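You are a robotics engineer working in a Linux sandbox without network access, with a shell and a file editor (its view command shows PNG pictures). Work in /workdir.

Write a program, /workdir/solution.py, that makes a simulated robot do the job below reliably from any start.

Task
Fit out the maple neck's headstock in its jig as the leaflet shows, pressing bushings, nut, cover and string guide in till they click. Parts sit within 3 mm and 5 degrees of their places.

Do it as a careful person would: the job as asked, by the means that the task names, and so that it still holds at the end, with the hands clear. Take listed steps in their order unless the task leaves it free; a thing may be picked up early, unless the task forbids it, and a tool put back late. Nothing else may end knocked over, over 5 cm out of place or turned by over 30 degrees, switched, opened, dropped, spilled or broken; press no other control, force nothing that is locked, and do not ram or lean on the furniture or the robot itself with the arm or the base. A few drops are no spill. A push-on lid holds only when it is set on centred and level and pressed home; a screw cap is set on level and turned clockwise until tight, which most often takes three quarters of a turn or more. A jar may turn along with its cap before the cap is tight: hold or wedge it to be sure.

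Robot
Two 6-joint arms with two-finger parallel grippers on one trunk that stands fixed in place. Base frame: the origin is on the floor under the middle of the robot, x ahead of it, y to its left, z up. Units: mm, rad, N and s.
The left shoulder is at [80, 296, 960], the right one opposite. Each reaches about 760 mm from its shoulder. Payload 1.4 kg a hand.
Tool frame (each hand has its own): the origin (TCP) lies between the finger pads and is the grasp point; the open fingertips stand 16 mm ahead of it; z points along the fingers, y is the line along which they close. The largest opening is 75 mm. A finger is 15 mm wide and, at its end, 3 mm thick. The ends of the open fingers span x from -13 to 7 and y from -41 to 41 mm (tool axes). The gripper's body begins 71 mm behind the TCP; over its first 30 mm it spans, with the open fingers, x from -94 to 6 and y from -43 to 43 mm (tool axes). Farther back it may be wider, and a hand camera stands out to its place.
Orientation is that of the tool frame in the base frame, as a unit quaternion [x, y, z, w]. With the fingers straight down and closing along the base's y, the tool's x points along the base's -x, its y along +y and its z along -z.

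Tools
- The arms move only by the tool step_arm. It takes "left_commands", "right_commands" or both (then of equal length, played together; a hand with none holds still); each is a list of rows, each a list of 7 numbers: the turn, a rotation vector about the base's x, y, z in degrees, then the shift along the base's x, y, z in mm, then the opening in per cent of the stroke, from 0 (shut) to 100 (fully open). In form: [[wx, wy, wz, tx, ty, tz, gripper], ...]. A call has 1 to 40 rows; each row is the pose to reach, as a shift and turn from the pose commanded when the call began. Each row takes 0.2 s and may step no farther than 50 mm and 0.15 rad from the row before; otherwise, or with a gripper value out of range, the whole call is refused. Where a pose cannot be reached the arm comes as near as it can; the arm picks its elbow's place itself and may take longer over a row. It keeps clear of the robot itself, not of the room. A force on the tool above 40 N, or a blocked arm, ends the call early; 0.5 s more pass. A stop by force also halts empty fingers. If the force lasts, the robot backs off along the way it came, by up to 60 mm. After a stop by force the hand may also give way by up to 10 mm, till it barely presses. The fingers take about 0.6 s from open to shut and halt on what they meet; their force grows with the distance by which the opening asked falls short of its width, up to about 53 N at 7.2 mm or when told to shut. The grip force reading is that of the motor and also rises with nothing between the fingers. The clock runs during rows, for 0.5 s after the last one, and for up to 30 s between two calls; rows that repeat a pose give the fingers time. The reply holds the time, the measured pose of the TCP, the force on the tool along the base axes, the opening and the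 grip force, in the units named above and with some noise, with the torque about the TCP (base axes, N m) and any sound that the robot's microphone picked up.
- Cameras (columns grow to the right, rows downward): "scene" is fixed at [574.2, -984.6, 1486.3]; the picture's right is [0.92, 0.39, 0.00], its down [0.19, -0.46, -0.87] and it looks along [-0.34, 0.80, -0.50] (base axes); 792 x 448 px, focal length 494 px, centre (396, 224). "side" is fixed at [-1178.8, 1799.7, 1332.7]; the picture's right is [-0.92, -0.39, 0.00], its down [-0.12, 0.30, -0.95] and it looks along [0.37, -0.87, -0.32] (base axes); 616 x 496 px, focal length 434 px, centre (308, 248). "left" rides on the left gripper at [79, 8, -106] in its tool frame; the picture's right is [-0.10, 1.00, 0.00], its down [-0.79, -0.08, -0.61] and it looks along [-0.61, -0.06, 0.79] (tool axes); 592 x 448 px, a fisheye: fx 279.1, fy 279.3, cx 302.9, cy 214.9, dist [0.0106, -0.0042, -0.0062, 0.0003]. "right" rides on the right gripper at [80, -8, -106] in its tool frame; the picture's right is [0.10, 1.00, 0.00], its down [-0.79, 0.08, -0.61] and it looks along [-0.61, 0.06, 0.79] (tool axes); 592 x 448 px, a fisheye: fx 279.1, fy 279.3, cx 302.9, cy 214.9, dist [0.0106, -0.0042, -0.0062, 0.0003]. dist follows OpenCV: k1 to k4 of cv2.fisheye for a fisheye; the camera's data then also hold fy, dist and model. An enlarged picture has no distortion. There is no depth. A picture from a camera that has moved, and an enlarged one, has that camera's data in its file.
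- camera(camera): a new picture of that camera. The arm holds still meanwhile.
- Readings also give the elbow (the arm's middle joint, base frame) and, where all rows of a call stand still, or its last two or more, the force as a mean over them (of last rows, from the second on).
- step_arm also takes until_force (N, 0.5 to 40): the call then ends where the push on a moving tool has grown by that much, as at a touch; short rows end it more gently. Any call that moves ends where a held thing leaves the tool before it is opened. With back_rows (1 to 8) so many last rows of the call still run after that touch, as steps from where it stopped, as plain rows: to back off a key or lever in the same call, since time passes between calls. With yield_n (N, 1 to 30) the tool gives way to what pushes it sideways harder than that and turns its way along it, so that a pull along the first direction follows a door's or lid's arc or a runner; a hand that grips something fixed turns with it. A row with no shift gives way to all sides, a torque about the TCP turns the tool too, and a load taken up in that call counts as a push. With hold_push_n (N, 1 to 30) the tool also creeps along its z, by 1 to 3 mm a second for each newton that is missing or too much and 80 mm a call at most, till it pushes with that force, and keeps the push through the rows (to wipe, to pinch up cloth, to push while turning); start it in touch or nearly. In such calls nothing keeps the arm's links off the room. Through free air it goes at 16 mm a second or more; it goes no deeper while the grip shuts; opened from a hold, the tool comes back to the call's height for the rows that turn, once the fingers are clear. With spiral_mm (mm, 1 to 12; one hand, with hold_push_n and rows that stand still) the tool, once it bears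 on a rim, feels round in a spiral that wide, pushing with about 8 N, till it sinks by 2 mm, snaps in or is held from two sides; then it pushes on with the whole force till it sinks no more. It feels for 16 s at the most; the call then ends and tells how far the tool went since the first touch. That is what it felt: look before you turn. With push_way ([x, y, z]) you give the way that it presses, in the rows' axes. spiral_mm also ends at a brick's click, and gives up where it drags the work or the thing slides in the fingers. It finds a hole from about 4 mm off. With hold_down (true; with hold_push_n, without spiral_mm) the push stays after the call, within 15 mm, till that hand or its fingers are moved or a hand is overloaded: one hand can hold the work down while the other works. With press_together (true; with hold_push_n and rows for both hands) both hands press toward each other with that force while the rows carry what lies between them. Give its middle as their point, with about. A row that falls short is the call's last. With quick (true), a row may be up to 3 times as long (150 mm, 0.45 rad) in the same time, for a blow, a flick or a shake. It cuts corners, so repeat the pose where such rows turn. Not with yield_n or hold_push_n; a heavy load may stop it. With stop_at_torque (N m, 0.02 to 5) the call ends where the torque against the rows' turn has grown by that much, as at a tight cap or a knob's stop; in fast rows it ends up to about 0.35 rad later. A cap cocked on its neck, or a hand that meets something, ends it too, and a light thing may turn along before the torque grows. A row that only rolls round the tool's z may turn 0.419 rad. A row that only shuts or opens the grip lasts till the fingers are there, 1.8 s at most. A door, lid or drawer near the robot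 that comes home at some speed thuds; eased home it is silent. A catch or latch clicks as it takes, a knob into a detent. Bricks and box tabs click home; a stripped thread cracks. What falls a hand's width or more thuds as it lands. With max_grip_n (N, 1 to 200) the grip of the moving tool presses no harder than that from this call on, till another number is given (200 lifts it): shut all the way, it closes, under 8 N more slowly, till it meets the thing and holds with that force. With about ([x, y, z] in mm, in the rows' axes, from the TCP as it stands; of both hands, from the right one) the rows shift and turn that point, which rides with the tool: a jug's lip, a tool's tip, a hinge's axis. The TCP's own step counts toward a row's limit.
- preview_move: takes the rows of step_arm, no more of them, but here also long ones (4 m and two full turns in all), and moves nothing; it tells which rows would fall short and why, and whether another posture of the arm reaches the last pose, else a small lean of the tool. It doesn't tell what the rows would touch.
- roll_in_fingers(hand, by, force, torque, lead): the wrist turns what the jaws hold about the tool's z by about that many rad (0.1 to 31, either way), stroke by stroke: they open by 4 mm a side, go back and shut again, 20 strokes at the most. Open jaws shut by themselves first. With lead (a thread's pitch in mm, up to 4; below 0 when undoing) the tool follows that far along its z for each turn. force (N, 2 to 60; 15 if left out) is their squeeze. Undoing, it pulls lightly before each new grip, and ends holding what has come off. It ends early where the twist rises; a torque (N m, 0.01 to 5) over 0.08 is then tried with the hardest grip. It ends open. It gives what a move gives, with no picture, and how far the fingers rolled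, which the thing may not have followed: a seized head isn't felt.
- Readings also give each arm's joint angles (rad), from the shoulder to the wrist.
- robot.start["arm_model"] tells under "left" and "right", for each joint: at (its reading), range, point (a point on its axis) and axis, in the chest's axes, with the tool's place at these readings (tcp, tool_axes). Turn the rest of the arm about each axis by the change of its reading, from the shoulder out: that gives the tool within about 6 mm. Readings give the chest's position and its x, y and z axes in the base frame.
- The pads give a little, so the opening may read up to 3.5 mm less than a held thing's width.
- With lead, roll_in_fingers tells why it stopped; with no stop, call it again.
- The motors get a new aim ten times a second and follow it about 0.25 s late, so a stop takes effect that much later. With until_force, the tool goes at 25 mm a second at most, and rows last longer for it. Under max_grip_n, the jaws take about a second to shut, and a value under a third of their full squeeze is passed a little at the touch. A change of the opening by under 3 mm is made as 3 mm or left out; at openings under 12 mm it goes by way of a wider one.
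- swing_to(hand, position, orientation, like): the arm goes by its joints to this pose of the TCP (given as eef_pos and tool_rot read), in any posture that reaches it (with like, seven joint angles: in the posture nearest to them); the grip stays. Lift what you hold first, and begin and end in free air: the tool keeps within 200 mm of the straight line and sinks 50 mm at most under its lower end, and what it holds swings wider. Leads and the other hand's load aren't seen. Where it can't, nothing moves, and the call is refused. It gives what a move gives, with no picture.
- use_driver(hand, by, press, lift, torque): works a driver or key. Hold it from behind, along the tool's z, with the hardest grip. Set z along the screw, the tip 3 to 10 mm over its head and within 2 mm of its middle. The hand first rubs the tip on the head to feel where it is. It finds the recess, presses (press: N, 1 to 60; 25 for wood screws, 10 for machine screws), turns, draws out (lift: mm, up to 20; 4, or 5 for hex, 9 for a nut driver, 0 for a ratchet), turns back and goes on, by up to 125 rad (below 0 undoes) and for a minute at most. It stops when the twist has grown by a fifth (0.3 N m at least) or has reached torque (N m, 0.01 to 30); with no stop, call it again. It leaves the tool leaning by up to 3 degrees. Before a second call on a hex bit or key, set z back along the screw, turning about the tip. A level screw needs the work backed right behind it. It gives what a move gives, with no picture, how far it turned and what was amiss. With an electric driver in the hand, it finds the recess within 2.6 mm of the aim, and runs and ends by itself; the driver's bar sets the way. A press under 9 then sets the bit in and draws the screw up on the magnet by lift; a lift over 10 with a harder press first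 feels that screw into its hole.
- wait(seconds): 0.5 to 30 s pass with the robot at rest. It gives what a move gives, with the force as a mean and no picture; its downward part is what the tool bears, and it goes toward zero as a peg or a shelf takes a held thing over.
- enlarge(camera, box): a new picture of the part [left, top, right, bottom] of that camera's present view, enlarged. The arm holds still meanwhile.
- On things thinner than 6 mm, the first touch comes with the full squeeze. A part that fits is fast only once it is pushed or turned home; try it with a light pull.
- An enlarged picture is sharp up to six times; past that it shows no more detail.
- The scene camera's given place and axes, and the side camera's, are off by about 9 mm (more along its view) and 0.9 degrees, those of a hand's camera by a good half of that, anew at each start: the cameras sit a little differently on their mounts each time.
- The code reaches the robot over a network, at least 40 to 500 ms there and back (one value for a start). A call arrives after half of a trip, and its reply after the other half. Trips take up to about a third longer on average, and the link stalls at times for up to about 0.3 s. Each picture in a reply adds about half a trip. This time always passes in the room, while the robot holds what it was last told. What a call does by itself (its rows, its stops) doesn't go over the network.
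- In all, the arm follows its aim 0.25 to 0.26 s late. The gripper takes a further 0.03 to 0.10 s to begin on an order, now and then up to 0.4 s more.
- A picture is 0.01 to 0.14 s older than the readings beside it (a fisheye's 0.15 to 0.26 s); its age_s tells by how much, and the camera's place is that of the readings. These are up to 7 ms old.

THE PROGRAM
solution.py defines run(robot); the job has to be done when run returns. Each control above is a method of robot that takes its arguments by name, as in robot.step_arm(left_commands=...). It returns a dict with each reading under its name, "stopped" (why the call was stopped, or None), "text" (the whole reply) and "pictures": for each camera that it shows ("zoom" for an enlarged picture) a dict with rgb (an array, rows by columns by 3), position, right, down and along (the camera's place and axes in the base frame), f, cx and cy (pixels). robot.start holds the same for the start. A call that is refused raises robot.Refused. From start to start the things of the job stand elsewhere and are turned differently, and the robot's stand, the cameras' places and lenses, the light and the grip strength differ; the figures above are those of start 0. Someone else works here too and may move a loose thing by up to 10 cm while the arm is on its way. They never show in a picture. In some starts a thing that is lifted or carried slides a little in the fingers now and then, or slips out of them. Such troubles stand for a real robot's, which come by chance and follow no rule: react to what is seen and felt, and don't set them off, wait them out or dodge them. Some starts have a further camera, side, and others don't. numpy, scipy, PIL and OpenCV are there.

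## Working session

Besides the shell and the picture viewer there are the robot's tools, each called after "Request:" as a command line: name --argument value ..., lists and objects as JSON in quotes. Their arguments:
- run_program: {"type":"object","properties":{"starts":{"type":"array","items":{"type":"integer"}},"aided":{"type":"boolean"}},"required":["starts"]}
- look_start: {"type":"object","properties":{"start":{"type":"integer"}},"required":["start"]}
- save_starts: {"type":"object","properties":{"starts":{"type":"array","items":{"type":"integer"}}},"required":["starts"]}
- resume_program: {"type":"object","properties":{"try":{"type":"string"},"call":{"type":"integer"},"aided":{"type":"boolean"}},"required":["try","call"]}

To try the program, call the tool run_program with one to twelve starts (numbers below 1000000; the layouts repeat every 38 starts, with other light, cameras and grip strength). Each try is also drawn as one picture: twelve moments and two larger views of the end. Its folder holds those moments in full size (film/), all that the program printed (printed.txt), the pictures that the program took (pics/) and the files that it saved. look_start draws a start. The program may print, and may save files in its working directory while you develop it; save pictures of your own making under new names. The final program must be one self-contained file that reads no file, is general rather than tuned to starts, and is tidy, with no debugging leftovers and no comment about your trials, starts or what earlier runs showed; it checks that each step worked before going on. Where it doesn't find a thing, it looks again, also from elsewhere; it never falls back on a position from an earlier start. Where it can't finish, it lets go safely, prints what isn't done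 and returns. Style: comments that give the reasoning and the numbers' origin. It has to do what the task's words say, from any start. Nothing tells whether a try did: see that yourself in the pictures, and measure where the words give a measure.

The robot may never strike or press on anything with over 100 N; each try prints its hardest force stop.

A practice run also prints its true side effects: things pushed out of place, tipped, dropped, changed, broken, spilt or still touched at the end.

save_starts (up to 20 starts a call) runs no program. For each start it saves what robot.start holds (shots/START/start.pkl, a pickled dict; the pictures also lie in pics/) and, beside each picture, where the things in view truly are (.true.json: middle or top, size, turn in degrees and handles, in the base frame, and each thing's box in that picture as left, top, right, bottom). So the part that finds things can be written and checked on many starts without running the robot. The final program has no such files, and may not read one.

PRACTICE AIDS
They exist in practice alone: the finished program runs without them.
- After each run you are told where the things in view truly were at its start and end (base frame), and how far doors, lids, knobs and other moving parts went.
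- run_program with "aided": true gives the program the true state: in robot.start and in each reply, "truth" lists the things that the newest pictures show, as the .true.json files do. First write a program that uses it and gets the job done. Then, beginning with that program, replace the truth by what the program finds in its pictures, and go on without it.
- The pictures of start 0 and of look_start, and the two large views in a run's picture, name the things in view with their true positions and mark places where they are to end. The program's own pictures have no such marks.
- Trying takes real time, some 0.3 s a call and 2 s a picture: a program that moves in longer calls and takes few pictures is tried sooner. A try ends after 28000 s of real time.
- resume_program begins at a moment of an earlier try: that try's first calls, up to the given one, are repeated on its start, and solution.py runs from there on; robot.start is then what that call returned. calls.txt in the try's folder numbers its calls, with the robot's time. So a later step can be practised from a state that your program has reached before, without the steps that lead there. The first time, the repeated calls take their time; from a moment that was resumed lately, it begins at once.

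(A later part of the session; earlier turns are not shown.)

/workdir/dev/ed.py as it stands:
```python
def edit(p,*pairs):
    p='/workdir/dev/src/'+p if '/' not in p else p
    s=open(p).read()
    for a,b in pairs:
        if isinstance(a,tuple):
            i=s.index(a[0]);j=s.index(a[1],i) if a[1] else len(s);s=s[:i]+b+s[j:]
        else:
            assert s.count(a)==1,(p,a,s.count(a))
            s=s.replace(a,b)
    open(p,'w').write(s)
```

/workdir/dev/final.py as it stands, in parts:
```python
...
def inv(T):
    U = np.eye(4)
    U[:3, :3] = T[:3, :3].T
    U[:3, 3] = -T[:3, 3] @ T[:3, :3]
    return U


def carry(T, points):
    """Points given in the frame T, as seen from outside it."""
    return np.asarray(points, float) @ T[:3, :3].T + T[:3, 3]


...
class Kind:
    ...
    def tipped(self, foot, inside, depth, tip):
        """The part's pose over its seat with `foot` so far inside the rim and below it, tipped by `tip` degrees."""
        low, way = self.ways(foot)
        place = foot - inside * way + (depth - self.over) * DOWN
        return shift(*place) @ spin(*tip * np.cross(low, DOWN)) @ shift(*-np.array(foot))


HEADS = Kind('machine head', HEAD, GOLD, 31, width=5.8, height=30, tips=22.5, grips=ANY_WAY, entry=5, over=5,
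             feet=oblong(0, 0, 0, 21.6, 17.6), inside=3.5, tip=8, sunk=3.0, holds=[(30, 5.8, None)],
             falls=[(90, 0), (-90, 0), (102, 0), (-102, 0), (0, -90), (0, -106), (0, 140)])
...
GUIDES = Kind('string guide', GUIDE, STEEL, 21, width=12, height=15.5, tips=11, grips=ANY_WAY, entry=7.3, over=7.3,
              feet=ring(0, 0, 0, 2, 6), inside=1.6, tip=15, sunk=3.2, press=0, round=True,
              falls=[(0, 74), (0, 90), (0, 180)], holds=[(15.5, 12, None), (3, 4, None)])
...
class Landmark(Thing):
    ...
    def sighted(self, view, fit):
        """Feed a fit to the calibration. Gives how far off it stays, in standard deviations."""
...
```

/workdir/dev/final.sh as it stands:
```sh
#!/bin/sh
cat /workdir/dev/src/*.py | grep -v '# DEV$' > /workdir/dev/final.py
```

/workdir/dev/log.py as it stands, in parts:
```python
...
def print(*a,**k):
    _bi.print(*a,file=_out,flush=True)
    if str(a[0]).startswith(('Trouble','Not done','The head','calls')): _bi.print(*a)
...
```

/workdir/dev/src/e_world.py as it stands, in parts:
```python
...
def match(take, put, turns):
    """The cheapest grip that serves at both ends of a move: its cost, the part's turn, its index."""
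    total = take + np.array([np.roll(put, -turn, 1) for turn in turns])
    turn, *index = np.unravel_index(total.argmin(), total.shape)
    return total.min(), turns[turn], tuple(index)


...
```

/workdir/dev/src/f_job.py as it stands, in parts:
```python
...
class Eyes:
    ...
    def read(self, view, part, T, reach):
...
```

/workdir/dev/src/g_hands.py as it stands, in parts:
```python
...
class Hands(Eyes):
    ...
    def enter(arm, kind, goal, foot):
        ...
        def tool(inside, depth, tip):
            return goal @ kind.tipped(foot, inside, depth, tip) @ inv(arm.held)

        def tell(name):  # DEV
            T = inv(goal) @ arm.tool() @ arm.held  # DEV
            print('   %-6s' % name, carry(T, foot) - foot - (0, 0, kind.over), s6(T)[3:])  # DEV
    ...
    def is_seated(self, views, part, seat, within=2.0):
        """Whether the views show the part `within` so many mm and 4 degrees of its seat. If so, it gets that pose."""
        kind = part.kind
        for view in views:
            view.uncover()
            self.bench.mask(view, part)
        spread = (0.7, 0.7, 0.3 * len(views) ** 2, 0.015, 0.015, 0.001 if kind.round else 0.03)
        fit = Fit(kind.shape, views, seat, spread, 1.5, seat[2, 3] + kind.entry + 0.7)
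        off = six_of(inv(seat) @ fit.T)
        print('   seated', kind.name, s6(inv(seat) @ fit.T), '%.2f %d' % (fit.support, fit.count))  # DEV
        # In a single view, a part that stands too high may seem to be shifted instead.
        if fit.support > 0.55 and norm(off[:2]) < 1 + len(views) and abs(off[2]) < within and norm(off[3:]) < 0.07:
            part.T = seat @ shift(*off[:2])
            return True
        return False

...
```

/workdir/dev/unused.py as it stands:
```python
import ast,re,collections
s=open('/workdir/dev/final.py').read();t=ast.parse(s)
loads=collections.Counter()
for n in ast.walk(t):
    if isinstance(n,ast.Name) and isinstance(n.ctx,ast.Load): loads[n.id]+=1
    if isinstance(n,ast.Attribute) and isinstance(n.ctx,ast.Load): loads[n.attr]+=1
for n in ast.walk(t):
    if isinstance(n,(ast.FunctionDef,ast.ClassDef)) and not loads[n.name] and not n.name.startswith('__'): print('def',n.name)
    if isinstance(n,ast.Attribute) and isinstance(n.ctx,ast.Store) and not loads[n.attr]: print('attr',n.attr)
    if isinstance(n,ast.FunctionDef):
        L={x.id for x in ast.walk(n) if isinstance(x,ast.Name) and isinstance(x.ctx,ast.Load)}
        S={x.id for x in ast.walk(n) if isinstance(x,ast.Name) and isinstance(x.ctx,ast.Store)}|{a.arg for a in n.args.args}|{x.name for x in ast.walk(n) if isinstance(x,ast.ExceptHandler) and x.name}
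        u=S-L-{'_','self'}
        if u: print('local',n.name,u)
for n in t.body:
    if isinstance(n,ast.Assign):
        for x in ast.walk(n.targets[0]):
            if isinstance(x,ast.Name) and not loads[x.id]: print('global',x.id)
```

```bash
cd /workdir; python3 - <<'E'
import glob,re,collections,numpy as np
S=collections.defaultdict(list)
for d in sorted(glob.glob('runs/05[6-9]_*')+glob.glob('runs/06*')):
    try: L=open(d+'/dev.txt').read().split('\n')
    except: continue
    for i,l in enumerate(L):
        m=re.match(r'   seated (.*?) \[(.*)\] (\S+) (\d+)',l)
        if m: S[m[1]].append((float(m[3]),int(m[4]),d[5:],i,m[2]))
for k,v in S.items():
    a=np.array([x[0] for x in v]);print(k,len(a),np.histogram(a,[0,.3,.45,.55,.6,.65,.7,.75,.8,.9,1.01])[0])
for x in sorted(S['nut']):
    if x[0]<0.8: print(x)
E
sed -n 455,470p runs/062_start228/dev.txt | cut -c1-170;  sed -n 489,510p runs/062_start228/dev.txt | cut -c1-170
```

```text
machine head 601 [  0   0   0   2   2   4   8  30 257 298]
bushing 1155 [   1    2    0    0    0    0    0    0   33 1119]
nut 200 [  1   3   1   1   0   0   0   0  38 156]
truss rod cover 188 [  0   1   1   0   0   0   0   3  16 167]
string guide 183 [ 7  4  2  1  0  2 10 28 92 37]
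(0.27, 155, '059_start61', 476, ' 0.51  0.8   0.2  -0.1  -0.06  0.15')
(0.34, 154, '059_start61', 479, ' 0.47  0.35  0.12 -0.1  -0.09 -0.08')
(0.42, 153, '059_start61', 473, '-0.53  0.68 -0.19 -0.11 -0.04  0.11')
(0.44, 153, '062_start228', 477, ' 0.12 -0.56 -0.06  0.08  0.05 -0.07')
(0.54, 153, '062_start228', 480, '-0.34  0.13 -0.09  0.56 -0.23 -0.42')
(0.58, 153, '062_start228', 475, '-0.38  0.23 -0.1   0.58 -0.24 -0.53')
   seated bushing [-0.03 -0.03 -0.39 -0.39  0.1  -0.  ] 0.96 100
   seated bushing [-0.06 -0.06 -0.42 -0.22  0.11  0.  ] 0.95 98
== checkpoint 4 call 712
move nut [507.4  144.83 751.86   0.08   0.03   1.14] cost 3.75 left [394.61 -27.52 739.4    0.     0.     0.  ] False tilt 10 lean 0
   see nut [508.03 144.94 751.86   0.06   0.08   1.12] 0.95 238
   land 2 [-0.05 -0.25  0.62] [ 2.18 -0.96  1.05]
   grip [ 0.07 -0.03 -0.42] 4.9
   held [ 0.8  -0.03  0.79 -0.25 -0.54  0.05] 0.94 95
move nut [392.64 -27.66 739.4    0.     0.     0.  ] cost 2.47 right [608.74 -29.06 791.24  -0.01   0.02   1.14] True tilt 40 lean 0
   see nut [392.3  -26.76 739.43   0.03  -0.2   -0.47] 0.93 168
   land 3 [0.19 0.2  0.42] [-0.29  0.99  0.5 ]
   grip [-0.82  0.41 -0.28] 4.7
   held [ 0.12  0.08  0.41  0.32 -0.24  0.02] 0.92 72
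   base [ 0.22  0.14  0.36  0.14 -0.16  0.02] 1.00 77
   land 1 [0.37 0.88 0.91] [0. 0. 0.]
   land   [-0.39 -2.88  1.09] [-4.87 -0.11  0.34]
   held [-0.41 -0.1  -1.31 -0.24 -0.62  0.03] 0.91 85
   base [-0.05  0.9   0.09  0.14 -0.14 -0.02] 1.00 76
   land 1 [-0.26 -0.4   0.15] [0. 0. 0.]
   land   [ 0.27 -1.61  1.85] [-4.92  0.1   0.33]
   touch  [ 0.54 -1.32 -1.89] [-4.93 -0.1   0.31]
   slide  [-0.55  1.01 -4.37] [-5.27  0.22  0.14]
   right  [-0.87  1.75 -5.17] [-0.52  0.3   0.35]
   sink   [-0.59  0.04 -4.58] [-0.13  0.2   0.1 ]
   line [-0.41  0.87  0.32  0.16  0.07  0.13] 1.00 85
   seated nut [-0.64 -0.04 -0.27  0.18  0.39 -0.28] 0.93 152
   line [-0.34  0.54  0.57  0.14 -0.02 -0.06] 1.00 78
   seated nut [-0.53 -0.5  -0.28  0.1   0.51  0.39] 0.93 152
   line [-0.56  1.26  0.27  0.14  0.03  0.08] 0.99 88
   land 2 [ 0.97 -0.06 -0.16] [-0.95 -0.27 -2.01]
   press 9 [-3.18 -0.94 -3.74] False tilt 40
   #786 heard: snap
   press 14 [-4.2  -1.19 -6.93] True tilt 40
   line [-0.75  1.55  0.93  0.08  0.03  0.13] 0.98 88
   seated nut [-0.53 -0.21 -0.27  0.15  0.4  -0.23] 0.93 152
   line [ 0.6   0.81  0.05  0.04 -0.12 -0.09] 1.00 149
   line [ 0.72  0.99  0.29  0.06 -0.11 -0.  ] 0.99 130
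   seated nut [ 0.02  0.16 -0.43  0.2   0.15 -0.07] 0.93 304
```

```bash
cd /workdir; python3 - <<'E'
exec(open('/workdir/dev/ed.py').read())
edit('g_hands.py',
("""        # In a single view, a part that stands too high may seem to be shifted instead.
        if fit.support > 0.55 and""","""        # A nut that has slid along its slot still has its long edges, over half of all, in their places.
        least = 0.55 if kind in (HEADS, GUIDES) else 0.7  # mirroring hides many edges of these two
        # In a single view, a part that stands too high may seem to be shifted instead.
        if fit.support > least and"""))
E
sh dev/final.sh; awk 'length>120' dev/final.py; python3 dev/unused.py; python3 -m pyflakes dev/final.py; grep -n "DEV\|print(\|open(" dev/final.py; wc -l dev/final.py; cat dev/src/b_shapes.py dev/src/c_vision.py
```

```text
2300:            print(f'Trouble with {steps[0][0]}: {failure}.')
2304:    print('Not done: ' + ', '.join(name for name, _ in steps) if steps else 'The headstock is fitted out.')
2304 dev/final.py

# --------------------------------------------------------------------------- shapes

# A tone says how the inside of an edge differs from its outside: (lighter, yellower).
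GOLD, WHITE, STEEL, BLACK = (-0.2, 1.0), (0.6, -0.8), (0.0, -1.0), (-0.8, -0.6)
LIGHTER, DARKER, ANY = (1.0, 0.0), (-1.0, 0.0), (0.0, 0.0)


def trace(corners, step, closed=True):
    """Points about `step` apart along a polygon, with the direction of travel at each."""
    corners = np.array(corners, float)
    if closed:
        corners = np.vstack([corners, corners[:1]])
    legs = np.diff(corners, axis=0)
    ends = np.cumsum(norm(legs))
    count = max(2, int(ends[-1] / step))
    at = (np.arange(count) + 0.5) * ends[-1] / count
    leg = np.searchsorted(ends, at)
    way = unit(legs[leg])
    return corners[leg + 1] - way * (ends[leg] - at)[:, None], way


def mark(corners, tone, step=1.0, closed=True):
    """An edge drawn on a level face, running anticlockwise as seen from above."""
    return *trace(corners, step, closed), tone


def ring(x, y, z, radius, count=32):
    angle = np.arange(count) * 2 * np.pi / count
    return np.c_[x + radius * np.cos(angle), y + radius * np.sin(angle), np.full(count, z)]


def oblong(x, y, z, size_x, size_y):
    return [(x + i * size_x / 2, y + j * size_y / 2, z) for i, j in ((-1, -1), (1, -1), (1, 1), (-1, 1))]


def lathe(*profile):
    """Points of a body of revolution about z, from (radius, height) pairs."""
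    return np.vstack([ring(0, 0, z, radius) for radius, z in profile])


def block(low, high, radius=0.0):
    """Points of a box whose edges are rounded with this radius."""
    corners = np.array(list(itertools.product(*zip(np.add(low, radius), np.subtract(high, radius)))))
    ball = unit(np.array([v for v in itertools.product((-2, -1, 0, 1, 2), repeat=3) if 2 in np.abs(v)], float))
    return (corners[:, None] + radius * ball).reshape(-1, 3)


class Solid:
    """A convex body."""

    def __init__(self, points, tone=ANY):
        hull = ConvexHull(points)
        self.points = hull.points[hull.vertices]
        self.planes = np.unique(hull.equations.round(3), axis=0)
        self.tone = tone

    def outline(self, eye, step):
        """Its silhouette from `eye`, running anticlockwise as seen from there."""
        ahead = unit(self.points.mean(0) - eye)
        right = unit(np.cross(ahead, (0.3, 0.5, 0.81)))
        rays = self.points - eye
        flat = np.c_[rays @ right, rays @ np.cross(right, ahead)] / (rays @ ahead)[:, None]
        return trace(self.points[cv2.convexHull(1000 * flat.astype('f4'), returnPoints=False).ravel()], step)

    def crossed(self, eye, points):
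        """How far along each ray from `eye` (1 is at its point) the body begins; inf on a miss."""
        height = self.planes[:, :3] @ eye + self.planes[:, 3]
        rate = (points - eye) @ self.planes[:, :3].T
        at = -height / np.where(np.abs(rate) < 1e-9, 1e-9, rate)
        enter, leave = np.where(rate < 0, at, 0).max(1), np.where(rate >= 0, at, np.inf).min(1)
        return np.where(enter < leave, enter, np.inf)


class Shape:
    """Convex solids, of which the silhouette shows (a point every `step` mm), and marks.

    `bulk` lists the convex bodies that the hand must keep clear of, where these are not the solids.
    """

    def __init__(self, solids=(), marks=(), step=1.0, bulk=None):
        self.solids, self.marks, self.step = list(solids), list(marks), step
        self.bulk = [np.array(body, float) for body in bulk or [solid.points for solid in self.solids]]
        self.points = np.vstack([solid.points for solid in self.solids] + [edge[0] for edge in self.marks])

    def bottom(self, T):
        """The height of its lowest point at pose(s) T."""
        return (T[..., 2, :3] @ self.points.T).min(-1) + T[..., 2, 3]

    def holds_any(self, points):
        return any(((points @ solid.planes[:, :3].T + solid.planes[:, 3]).max(1) < 0).any() for solid in self.solids)

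    def edges(self, eye):
        """Points, directions and tones of the edges seen from `eye` (in the shape's own frame)."""
        # A mark at height 0 lies on the underside.
        found = [edge for edge in self.marks if (edge[0][0, 2] < eye[2]) == (edge[0][0, 2] > 0) or not self.solids]
        for solid in self.solids:
            points, way = solid.outline(eye, self.step)
            keep = np.ones(len(points), bool)
            for other in self.solids:
                if other is not solid:
                    # An edge in front of a solid of its own colour shows as little as a hidden one.
                    keep &= other.crossed(eye, points) > (1e9 if other.tone == solid.tone else 1)
            found.append((points[keep], way[keep], solid.tone))
        return (np.vstack([f[0] for f in found]), np.vstack([f[1] for f in found]),
                np.vstack([np.tile(f[2], (len(f[0]), 1)) for f in found]))


def colour_all(tone, *bodies):
    return [Solid(points, tone) for points in bodies]


# All sizes below were measured from enlarged pictures, in mm. Heights count from the bench's top,
# which the calibration holds at BENCH.
BENCH = 740.0

# Neck: the origin lies on its underside, below the middle pair of holes; y points to the heel.
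HEADSTOCK, FRETBOARD, NUT_END, HEEL = 14.0, 26.0, 118.0, 578.0
HOLES = [(x, y) for x in (-21, 21) for y in (-38, 0, 38)]
GUIDE_HOLE, COVER_SLOT, NUT_SLOT = (0, 19), (0, 76), (0, 114.7)
FRETS = NUT_END + 648 * (1 - 2 ** (-np.arange(20) / 12))  # the usual scale of 648 mm
DOTS = [(x, FRETS[n - 1:n + 1].mean()) for n in (3, 5, 7, 9, 12, 15, 17, 19) for x in ((-11, 11) if n == 12 else (0,))]
RIM = [(12, -68), (28, -63), (34, -52), (36, 58)]
NECK = Shape(
    [Solid([(side * half, y, z) for side in (-1, 1) for half, y in ((21.5, NUT_END), (29, HEEL))
            for z in (20.5, FRETBOARD)], BLACK)],
    [mark(ring(x, y, HEADSTOCK, 5.1), DARKER) for x, y in HOLES]
    + [mark(ring(*GUIDE_HOLE, HEADSTOCK, 2.25), DARKER), mark(oblong(*COVER_SLOT, HEADSTOCK, 8.8, 16.7), DARKER),
       mark([(x, y, HEADSTOCK) for x, y in [(-x, y) for x, y in RIM[::-1]] + RIM], ANY, 3.0, closed=False)]
    + [mark(ring(x, y, FRETBOARD + 0.3, 2.93), LIGHTER, 0.7) for x, y in DOTS], step=5.0,
    bulk=[block((-36, -68, 0), (36, 94, HEADSTOCK)), block((-23, 102, 0), (23, 111, 24.6)),
          block((-26, NUT_END, 0), (26, 350, FRETBOARD)), block((-29, 350, 0), (29, HEEL, FRETBOARD))])

# Jig: the origin lies on the bench, below the middle of the plate; y points to the cradle.
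PLATE, POCKET, NECK_SEAT = 22.0, 17.0, 30.0
JIG = Shape(marks=[mark(oblong(x, y, PLATE, 22.9, 18.9), ANY, 1.5) for x, y in HOLES]
            + [mark(oblong(0, 0, PLATE, 80, 120), WHITE, 2.0)],
            bulk=[block((-40, -62, 0), (40, 580, 10)), block((-40, -60, 0), (40, 60, PLATE)),
                  block((-40, 508, 0), (40, 568, 42))]
            # The leaflet's stand leans away behind the jig.
            + [block((65 + 0.55 * z, -20, 0), (400, 540, z + 40)) for z in range(0, 320, 40)])
CRADLE = Shape(marks=[mark(oblong(x, 538, 42, 8, 60), ANY, 1.5) for x in (-35.5, 35.5)])  # in the jig's frame

# Rack: the origin lies on the bench, below the cover's place. It stands beside the jig.
RACK_TOP, RACK_BY_JIG = 12.0, shift(-100, 368)
PINS = [(0, 50 + 37 * k) for k in range(6)]
RACK = Shape(marks=[mark(oblong(0, 80, RACK_TOP, 40, 350), ANY, 2.0)],
             bulk=[block((-20, -95, 0), (20, 255, RACK_TOP))] + [ring(x, y, RACK_TOP + 6, 2.5, 8) for x, y in PINS])

# Loose parts: the origin is the middle of the underside.
HEAD = Shape(colour_all(GOLD, block((-10.8, -8.8, 0), (10.8, 8.8, 13), 1.5), lathe((2.9, 12), (2.9, 39.2), (2.1, 40)),
                        carry(shift(z=9) @ spin(y=90), lathe((2.4, 10), (2.4, 26))))
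             + [Solid(block((23, -9, 6), (37, 9, 12), 2.9), WHITE)], step=0.8)
POST = Shape(colour_all(GOLD, lathe((2.9, 12), (2.9, 39.2), (2.1, 40))),  # a machine head's, in that one's frame
             [mark(ring(0, 0, 40, 2.1), ANY, 0.4)], step=0.4)
BUSHING = Shape(colour_all(GOLD, lathe((7.1, 6.4), (7.1, 10.2), (6.6, 10.7)),
                           lathe((4.4, 0), (4.75, 0.4), (4.75, 6.9))),
                [mark(ring(0, 0, z, 3.7), ANY, 0.5) for z in (0, 10.7)], step=0.4)
NUT = Shape([Solid(block((-21.5, -3, 0), (21.5, 3, 10.8), 0.7), WHITE)],
            [mark(oblong(x, 0, 10.8, 0.9, 4.6), DARKER, 1.1) for x in np.arange(-17.5, 18, 7)], step=0.6)
COVER = Shape(colour_all(BLACK, block((-12, -15, 7.3), (12, 15, 11), 0.8), block((-4, -8, 0), (4, 8, 7.8), 0.4)),
              [mark(oblong(0, 0, 0, 7.6, 15.6), ANY, 0.6)], step=0.6)
GUIDE = Shape(colour_all(ANY, lathe((6, 13.5), (6, 17.5), (4.5, 19)), lathe((3.5, 8), (3.5, 14)),
                         lathe((2, 0), (2, 8.5))),
              [mark(ring(0, 0, 19, 4.5), ANY, 0.4)], step=0.4)

# Gripper, in the tool's frame. A finger's sections: z, from and to in x, from and to beyond the opening.
FINGER = [(14.3, -7.4, 5.85, 0, 2.8), (-12.4, -28.2, 5.7, 0.45, 7.6),
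          (-46.7, -51.1, 5.9, 2.5, 21.6), (-72, -80, 6, 2.5, 33)]
PALM = Shape([Solid(block((-94, -48, -130), (8, 48, -58)))])


@functools.lru_cache(64)
def fingers(opening):
    sections = [[[(x, side * (opening / 2 + y), z) for x in (x0, x1) for y in (y0, y1)] for z, x0, x1, y0, y1 in FINGER]
                for side in (-1, 1)]
    return Shape([Solid(a + b, DARKER) for finger in sections for a, b in zip(finger, finger[1:])], step=0.7)

# --------------------------------------------------------------------------- seeing

def to_pixels(lens, points):
    """Pixel places of points given in the camera's frame; (0, 0) is the first pixel's middle."""
    x, y, z = np.moveaxis(points, -1, 0)
    if 'dist' in lens:
        radius = np.hypot(x, y) + 1e-9
        angle = np.arctan2(radius, z)
        gain = angle * np.polyval(np.r_[lens['dist'][::-1], 1], angle ** 2) / radius
    else:
        gain = 1 / np.maximum(z, 1e-3)
    return np.stack([lens['cx'] + lens['f'] * gain * x, lens['cy'] + lens.get('fy', lens['f']) * gain * y], -1) - 0.5


def sample(image, pixels):
    return cv2.remap(image, pixels.astype('f4'), None, cv2.INTER_LINEAR)


def tones(rgb):
    """Lightness and yellowness as logarithms, which keep their contrast in a shadow."""
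    return np.stack([np.log(rgb.mean(-1) + 40) * 1.4,
                     np.log((rgb[..., :2].mean(-1) + 12) / (rgb[..., 2] + 12)) * 1.2], -1)


class View:
    """A picture, the pose of the camera that took it, and the mask of its usable pixels."""

    def __init__(self, picture, T):
        self.lens, self.T = picture, T
        self.rgb = cv2.GaussianBlur(picture['rgb'].astype('f4'), (0, 0), 0.7)
        self.arm = self.state = self.tool = self.width = None  # the arm that took it, and how that stood
        self.error = np.eye(4)  # the correction that has been made to T and to the tool's pose
        self.clear = None
        self.uncover()

    def uncover(self):
        self.clear = np.zeros(self.rgb.shape[:2], 'u1')
        self.clear[4:-4, 4:-4] = 1

    def project(self, points):
        return to_pixels(self.lens, carry(inv(self.T), points))

    def cover(self, shape, T, margin=1.0, floor=-np.inf):
        """Rule out the pixels that a shape hides (above `floor`), and `margin` mm round them."""
        for solid in shape.solids:
            points = carry(T, solid.outline(carry(inv(T), self.T[:3, 3]), 3.0)[0])
            points = points[carry(inv(self.T), points)[:, 2] > 20]  # the rest lies far outside the picture
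            if len(points) < 3 or points[:, 2].max() < floor:
                continue
            points[:, 2] = np.maximum(points[:, 2], floor)
            scale = self.lens['f'] / norm(points.mean(0) - self.T[:3, 3])
            outline = cv2.convexHull(np.clip(self.project(points), -9000, 9000).round().astype('i4'))
            cv2.fillConvexPoly(self.clear, outline, 0)
            cv2.polylines(self.clear, [outline], True, 0, int(2 * margin * scale) + 1)

    def edges(self, shape, T, floor=-np.inf):
        """The shape's edges that should show here: points, tones, pixels, outward normals."""
        points, way, tone = shape.edges(carry(inv(T), self.T[:3, 3]))
        world = carry(T, points)
        pixels = self.project(world)
        along = unit(self.project(carry(T, points + 0.01 * way)) - pixels)
        keep = (sample(self.clear, np.clip(pixels, -9, 9000)[None])[0] > 0) & (world[:, 2] > floor)
        distance = norm(world - self.T[:3, 3])
        keep &= distance < 2.5 * distance[keep].min(initial=np.inf)  # the far ones of a slanting view blur together
        return points[keep], tone[keep], pixels[keep], along[keep][:, ::-1] * (-1, 1)


def find_edges(view, pixels, normals, tone, reach):
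    """For each pixel, how far along its normal the nearest good edge lies, and how strong it is."""
    stride = np.maximum(reach / 12, 0.5)[:, None]
    offsets = np.arange(-16, 17) * stride
    line = pixels[:, None] + offsets[..., None] * normals[:, None]
    along = normals[:, None, ::-1] * (-1, 1) * np.maximum(stride, 0.8)[..., None]
    rgb = np.mean([sample(view.rgb, line + k * along) for k in range(-2, 3)], 0, float)
    # A logarithm would pull a blurred edge toward its dark side, so its tangent is used here.
    mean = rgb.mean(1, keepdims=True)
    profile = (tones(mean + 0.01 * (rgb - mean)) - tones(mean)) * 100
    drop = (profile[:, :-4] + profile[:, 1:-3] - profile[:, 3:-1] - profile[:, 4:]) / 2
    plain = norm(drop)
    known = np.any(tone, axis=1)[:, None]
    strength = np.where(known, 0.75 * np.maximum((drop * tone[:, None]).sum(-1), 0) + 0.25 * plain, plain)
    strength *= sample(view.clear, line[:, 2:-2]) > 0
    left, middle, right = strength[:, :-2], strength[:, 1:-1], strength[:, 2:]
    peak = offsets[:, 3:-3] + 0.5 * stride * (left - right) / np.minimum(left + right - 2 * middle, -1e-6)
    merit = np.sqrt(middle) * (middle >= np.maximum(left, right)) * np.exp(-(peak / reach[:, None]) ** 2)
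    pick = np.arange(len(pixels)), merit.argmax(1)
    return peak[pick], middle[pick] * (merit[pick] > 0)


class Fit:
    """A shape's pose from its edges in the views, starting at T, which is known to within `spread`.

    T: the pose found. info: what the pictures alone tell of it (inverse covariance of a nudge in
    the shape's frame). support: the share of the expected edges that are there. count: their number.
    """

    def __init__(self, shape, views, T, spread, reach=2.0, floor=-np.inf, frame=None):
        # `spread` holds in `frame`, if one is given. The 7th unknown: edges that all lie a little outside.
        local = np.eye(4) if frame is None else inv(frame) @ T
        about = np.eye(7)
        about[:3, :3] = about[3:6, 3:6] = local[:3, :3]
        about[:3, 3:6] = np.cross(local[:3, 3], local[:3, :3].T).T
        prior = about.T @ np.diag(np.r_[spread, 0.1] ** -2.0) @ about
        self.T, self.info, self.support, self.count = T, np.zeros((6, 6)), 0.0, 0
        for radius in np.geomspace(reach, 0.5, 5).tolist() + [0.5]:
            rows = [self.measure(shape, view, radius, floor) for view in views]
            slope, miss, strength = (np.concatenate(column) for column in zip(*rows))
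            if len(miss) < 8:
                return
            drift = np.r_[six_of(inv(T) @ self.T), 0]
            step = np.zeros(7)
            for _ in range(6):
                rest = miss - slope @ step
                # Edges are good to about 0.06 mm, but neighbours err alike: 40 count in full at most.
                weight = (strength / (strength + 0.08)) ** 2 / (1 + (3 * rest / radius) ** 2) ** 2
                weight *= min(1, 40 / len(miss)) / (0.06 * radius / 0.5) ** 2
                info = slope.T @ (slope * weight[:, None])
                step = np.linalg.solve(info + prior, slope.T @ (weight * miss) - prior @ drift)
            self.T = self.T @ nudge(step)
        self.info = info[:6, :6] - np.outer(info[6, :6], info[6, :6]) / (info[6, 6] + prior[6, 6])
        self.support = np.mean((np.abs(miss - slope @ step) < 0.25) & (strength > 0.05))
        self.count = len(miss)

    @property
    def merit(self):
        """Edges found less edges missed, to compare poses that show different edges."""
        return self.count * (2 * self.support - 1)

    def measure(self, shape, view, radius, floor):
        points, tone, pixels, normals = view.edges(shape, self.T, floor)
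        if not len(points):
            return np.zeros((0, 7)), np.zeros(0), np.zeros(0)
        moved = view.project(carry(self.T, points[:, None] + 0.01 * np.eye(3))) - pixels[:, None]
        pull = (moved * normals[:, None]).sum(-1) / 0.01  # pixels along the normal for each mm
        scale = norm(pull)
        offset, strength = find_edges(view, pixels, normals, tone, np.maximum(radius * scale, 2.0))
        slope = np.c_[pull, np.cross(points, pull), scale] / scale[:, None]
        return slope, offset / scale, strength


def search(shape, view, poses, reach, grain=1.0, floor=-np.inf):
    """Slide the shape level, up to `reach` mm from each of the poses (which share one place).

    Gives the best pose and the share of the shape's edges that it explains. The picture is
    resampled on a level plane, `grain` mm a pixel, where sliding is a correlation.
    """
    eye = view.T[:3, 3]
    drawn = []
    for T in poses:
        points, way, tone = shape.edges(carry(inv(T), eye))
        middle = np.array(view.clear.shape[::-1]) / 2
        keep = (np.abs(view.project(carry(T, points)) - middle) < 1.2 * middle).all(1)
        keep &= (carry(T, points)[:, 2] > floor) & (unit(eye - carry(T, points))[:, 2] > 0.15)  # not seen edge-on
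        if keep.sum() < 8:
            return poses[0], 0.0
        drawn.append((carry(T, points[keep]), carry(T, (points + 0.01 * way)[keep]), tone[keep]))
    level = np.median(drawn[0][0][:, 2])

    def flatten(points):
        return (eye + (points - eye) * (level - eye[2]) / (points[:, 2:] - eye[2]))[:, :2] / grain

    every = flatten(np.vstack([d[0] for d in drawn]))
    low, pad = np.floor(every.min(0)).astype(int), int(reach / grain)
    size = np.ceil(every.max(0)).astype(int) - low + 1
    x, y = np.meshgrid(*(np.arange(a - pad, a + n + pad) * grain for a, n in zip(low, size)), indexing='ij')
    pixels = np.clip(view.project(np.dstack([x, y, np.full(x.shape, level)])), -9, 9000)
    blur = 0.4 * grain * view.lens['f'] / norm(drawn[0][0].mean(0) - eye)
    image = cv2.GaussianBlur(tones(sample(cv2.GaussianBlur(view.rgb, (0, 0), blur), pixels)), (0, 0), 1.0)
    clear = cv2.erode(sample(view.clear, pixels), np.ones((5, 5), 'u1')).astype('f4')
    gx, gy = np.gradient(image, axis=(0, 1))
    # Every clear edge counts alike, so that a faint outline that fits beats a bright one that doesn't.
    gain = clear / np.sqrt((gx ** 2 + gy ** 2).sum(-1) + 0.04 ** 2)
    gx, gy = gx * gain[..., None], gy * gain[..., None]
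    fields = [*np.moveaxis(np.dstack([gx, gy]), -1, 0), (gx ** 2 - gy ** 2).sum(-1), (2 * gx * gy).sum(-1), clear]
    best, found = -1.0, poses[0]
    for T, (points, ahead, tone) in zip(poses, drawn):
        place = flatten(points)
        tx, ty = unit(flatten(ahead) - place).T
        plain = ~np.any(tone, axis=1)
        weights = [*(-ty * tone.T), *(tx * tone.T), plain * (ty ** 2 - tx ** 2), plain * -2 * tx * ty, tx * 0 + 1]
        sums = []
        for field, weight in zip(fields, weights):
            stamp = np.zeros(size, 'f4')
            np.add.at(stamp, tuple((place.round().astype(int) - low).T), weight)
            sums.append(cv2.matchTemplate(field.astype('f4'), stamp, cv2.TM_CCORR) if weight.any() else 0)
        score = sum(sums[:-1]) / np.maximum(sums[-1], min(0.7 * len(place), 200))
        if score.max() > best:
            i, j = np.unravel_index(score.argmax(), score.shape)
            best, found = score.max(), shift((i - pad) * grain, (j - pad) * grain) @ T
    return found, best


def spots(view, centre, reach, tone, size):
    """Places within `reach` of `centre`, at its height, where a patch under `size` mm has this tone."""
    x, y = np.meshgrid(*(np.arange(c - reach, c + reach) for c in centre[:2]), indexing='ij')
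    places = np.dstack([x, y, np.full(x.shape, centre[2])])
    pixels = np.clip(view.project(places), -9, 9000)
    image = (tones(sample(view.rgb, pixels)) @ tone).astype('f4')
    clear = cv2.erode(sample(view.clear, pixels), np.ones((5, 5), 'u1')) > 0
    image[~clear] = np.median(image[clear]) if clear.any() else 0
    disc = cv2.getStructuringElement(cv2.MORPH_ELLIPSE, (size, size))
    image = cv2.GaussianBlur(cv2.morphologyEx(image, cv2.MORPH_TOPHAT, disc), (0, 0), size / 7)
    peaks = (image >= cv2.dilate(image, disc)) & (image > 0.12) & clear
    return places[peaks][np.argsort(-image[peaks])]
python3.13: No module named pyflakes
```

```bash
cd /workdir; cat > dev/undef.py <<'E'
import dis,builtins,types
src=open('/workdir/dev/final.py').read();code=compile(src,'final','exec');g={'__name__':'builtins'};exec(code,g)
def walk(c):
    for i in dis.get_instructions(c):
        if i.opname=='LOAD_GLOBAL' and i.argval not in g and not hasattr(builtins,i.argval): print('undefined',i.argval,c.co_name)
    st={i.argval for i in dis.get_instructions(c) if i.opname=='STORE_FAST'}
    ld=set()
    for i in dis.get_instructions(c):
        if 'LOAD_FAST' in i.opname or 'LOAD_CLOSURE' in i.opname: ld|=set(i.argval) if isinstance(i.argval,tuple) else {i.argval}
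    for n in st-ld-{'_'}: print('unused local',n,c.co_name)
    for k in c.co_consts:
        if isinstance(k,types.CodeType): walk(k)
walk(code);print('ok')
E
python3 dev/undef.py; grep -n -i "trial\|start [0-9]\|run [0-9]\|earlier run\|debug\|truth" dev/final.py; grep -n -B2 -A3 "chi = \|count, miss" dev/final.py | head -30; python3 - <<'E'
import re
L=open('/workdir/dev/final.py').read().split('\n')
for i in range(2,len(L)):
    if L[i]=='' and L[i-1]=='' and (L[i+1:i+2] and L[i+1].startswith(' ')): print('double blank',i)
E
```

```text
ok
1390-                     (0,) if doubt < 30 else range(-24, 25, 8))
1391-        good = fit.support > 0.68 and fit.count > 60
1392:        chi = landmark.sighted(view, fit) if good else -1
1393-        return good and chi < 10
1394-
1395-    def study_neck(self, arm, places):
double blank 1735
```

```bash
cd /workdir; sed -n 1730,1740p dev/final.py; python3 - <<'E'
exec(open('/workdir/dev/ed.py').read())
edit('f_job.py',
("""        good = fit.support > 0.68 and fit.count > 60
        off = carry(fit.T, point) - place  # DEV
        chi = landmark.sighted(view, fit) if good else -1
        print('sight', arm.side, point, tilt, yaw, off, '%.2f %d chi %.1f' % (fit.support, fit.count, chi))  # DEV
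        return good and chi < 10
""","""        print('sight', arm.side, point, tilt, yaw, carry(fit.T, point) - place, '%.2f %d' % (fit.support, fit.count))  # DEV
        return fit.support > 0.68 and fit.count > 60 and landmark.sighted(view, fit) < 10
"""))
edit('g_hands.py',
("""            return goal @ kind.tipped(foot, inside, depth, tip) @ inv(arm.held)

        def tell(name):  # DEV
""","""            return goal @ kind.tipped(foot, inside, depth, tip) @ inv(arm.held)
        def tell(name):  # DEV
"""))
E
sh dev/final.sh; python3 dev/undef.py; sed -n 1728,1738p dev/final.py; cp dev/final.py solution.py; cp dev/final.py dev/final_v2.py; cp -r dev/src dev/src_v2
```

```text
        """
        point, way = carry(arm.held, foot), goal[:3, :3] @ kind.ways(foot)[1]

        def tool(inside, depth, tip):
            return goal @ kind.tipped(foot, inside, depth, tip) @ inv(arm.held)


        arm.land(tool(kind.inside, -2, kind.tip), point, (kind.inside / 2, 1.5))
        gap_left = (carry(arm.tool(), point) - carry(tool(0, 1, 0), point))[2]
        arm.push(raised(arm.tool(), -gap_left), 1.2 * DOWN, point, 3)
        arm.push(tool(0, 2, kind.tip), 2 * DOWN + 1.6 * way, point)
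ok
        """
        point, way = carry(arm.held, foot), goal[:3, :3] @ kind.ways(foot)[1]

        def tool(inside, depth, tip):
            return goal @ kind.tipped(foot, inside, depth, tip) @ inv(arm.held)

        arm.land(tool(kind.inside, -2, kind.tip), point, (kind.inside / 2, 1.5))
        gap_left = (carry(arm.tool(), point) - carry(tool(0, 1, 0), point))[2]
        arm.push(raised(arm.tool(), -gap_left), 1.2 * DOWN, point, 3)
        arm.push(tool(0, 2, kind.tip), 2 * DOWN + 1.6 * way, point)
        arm.push(tool(0, 3, 0), 3 * DOWN + 1.1 * way, point, 5)
```

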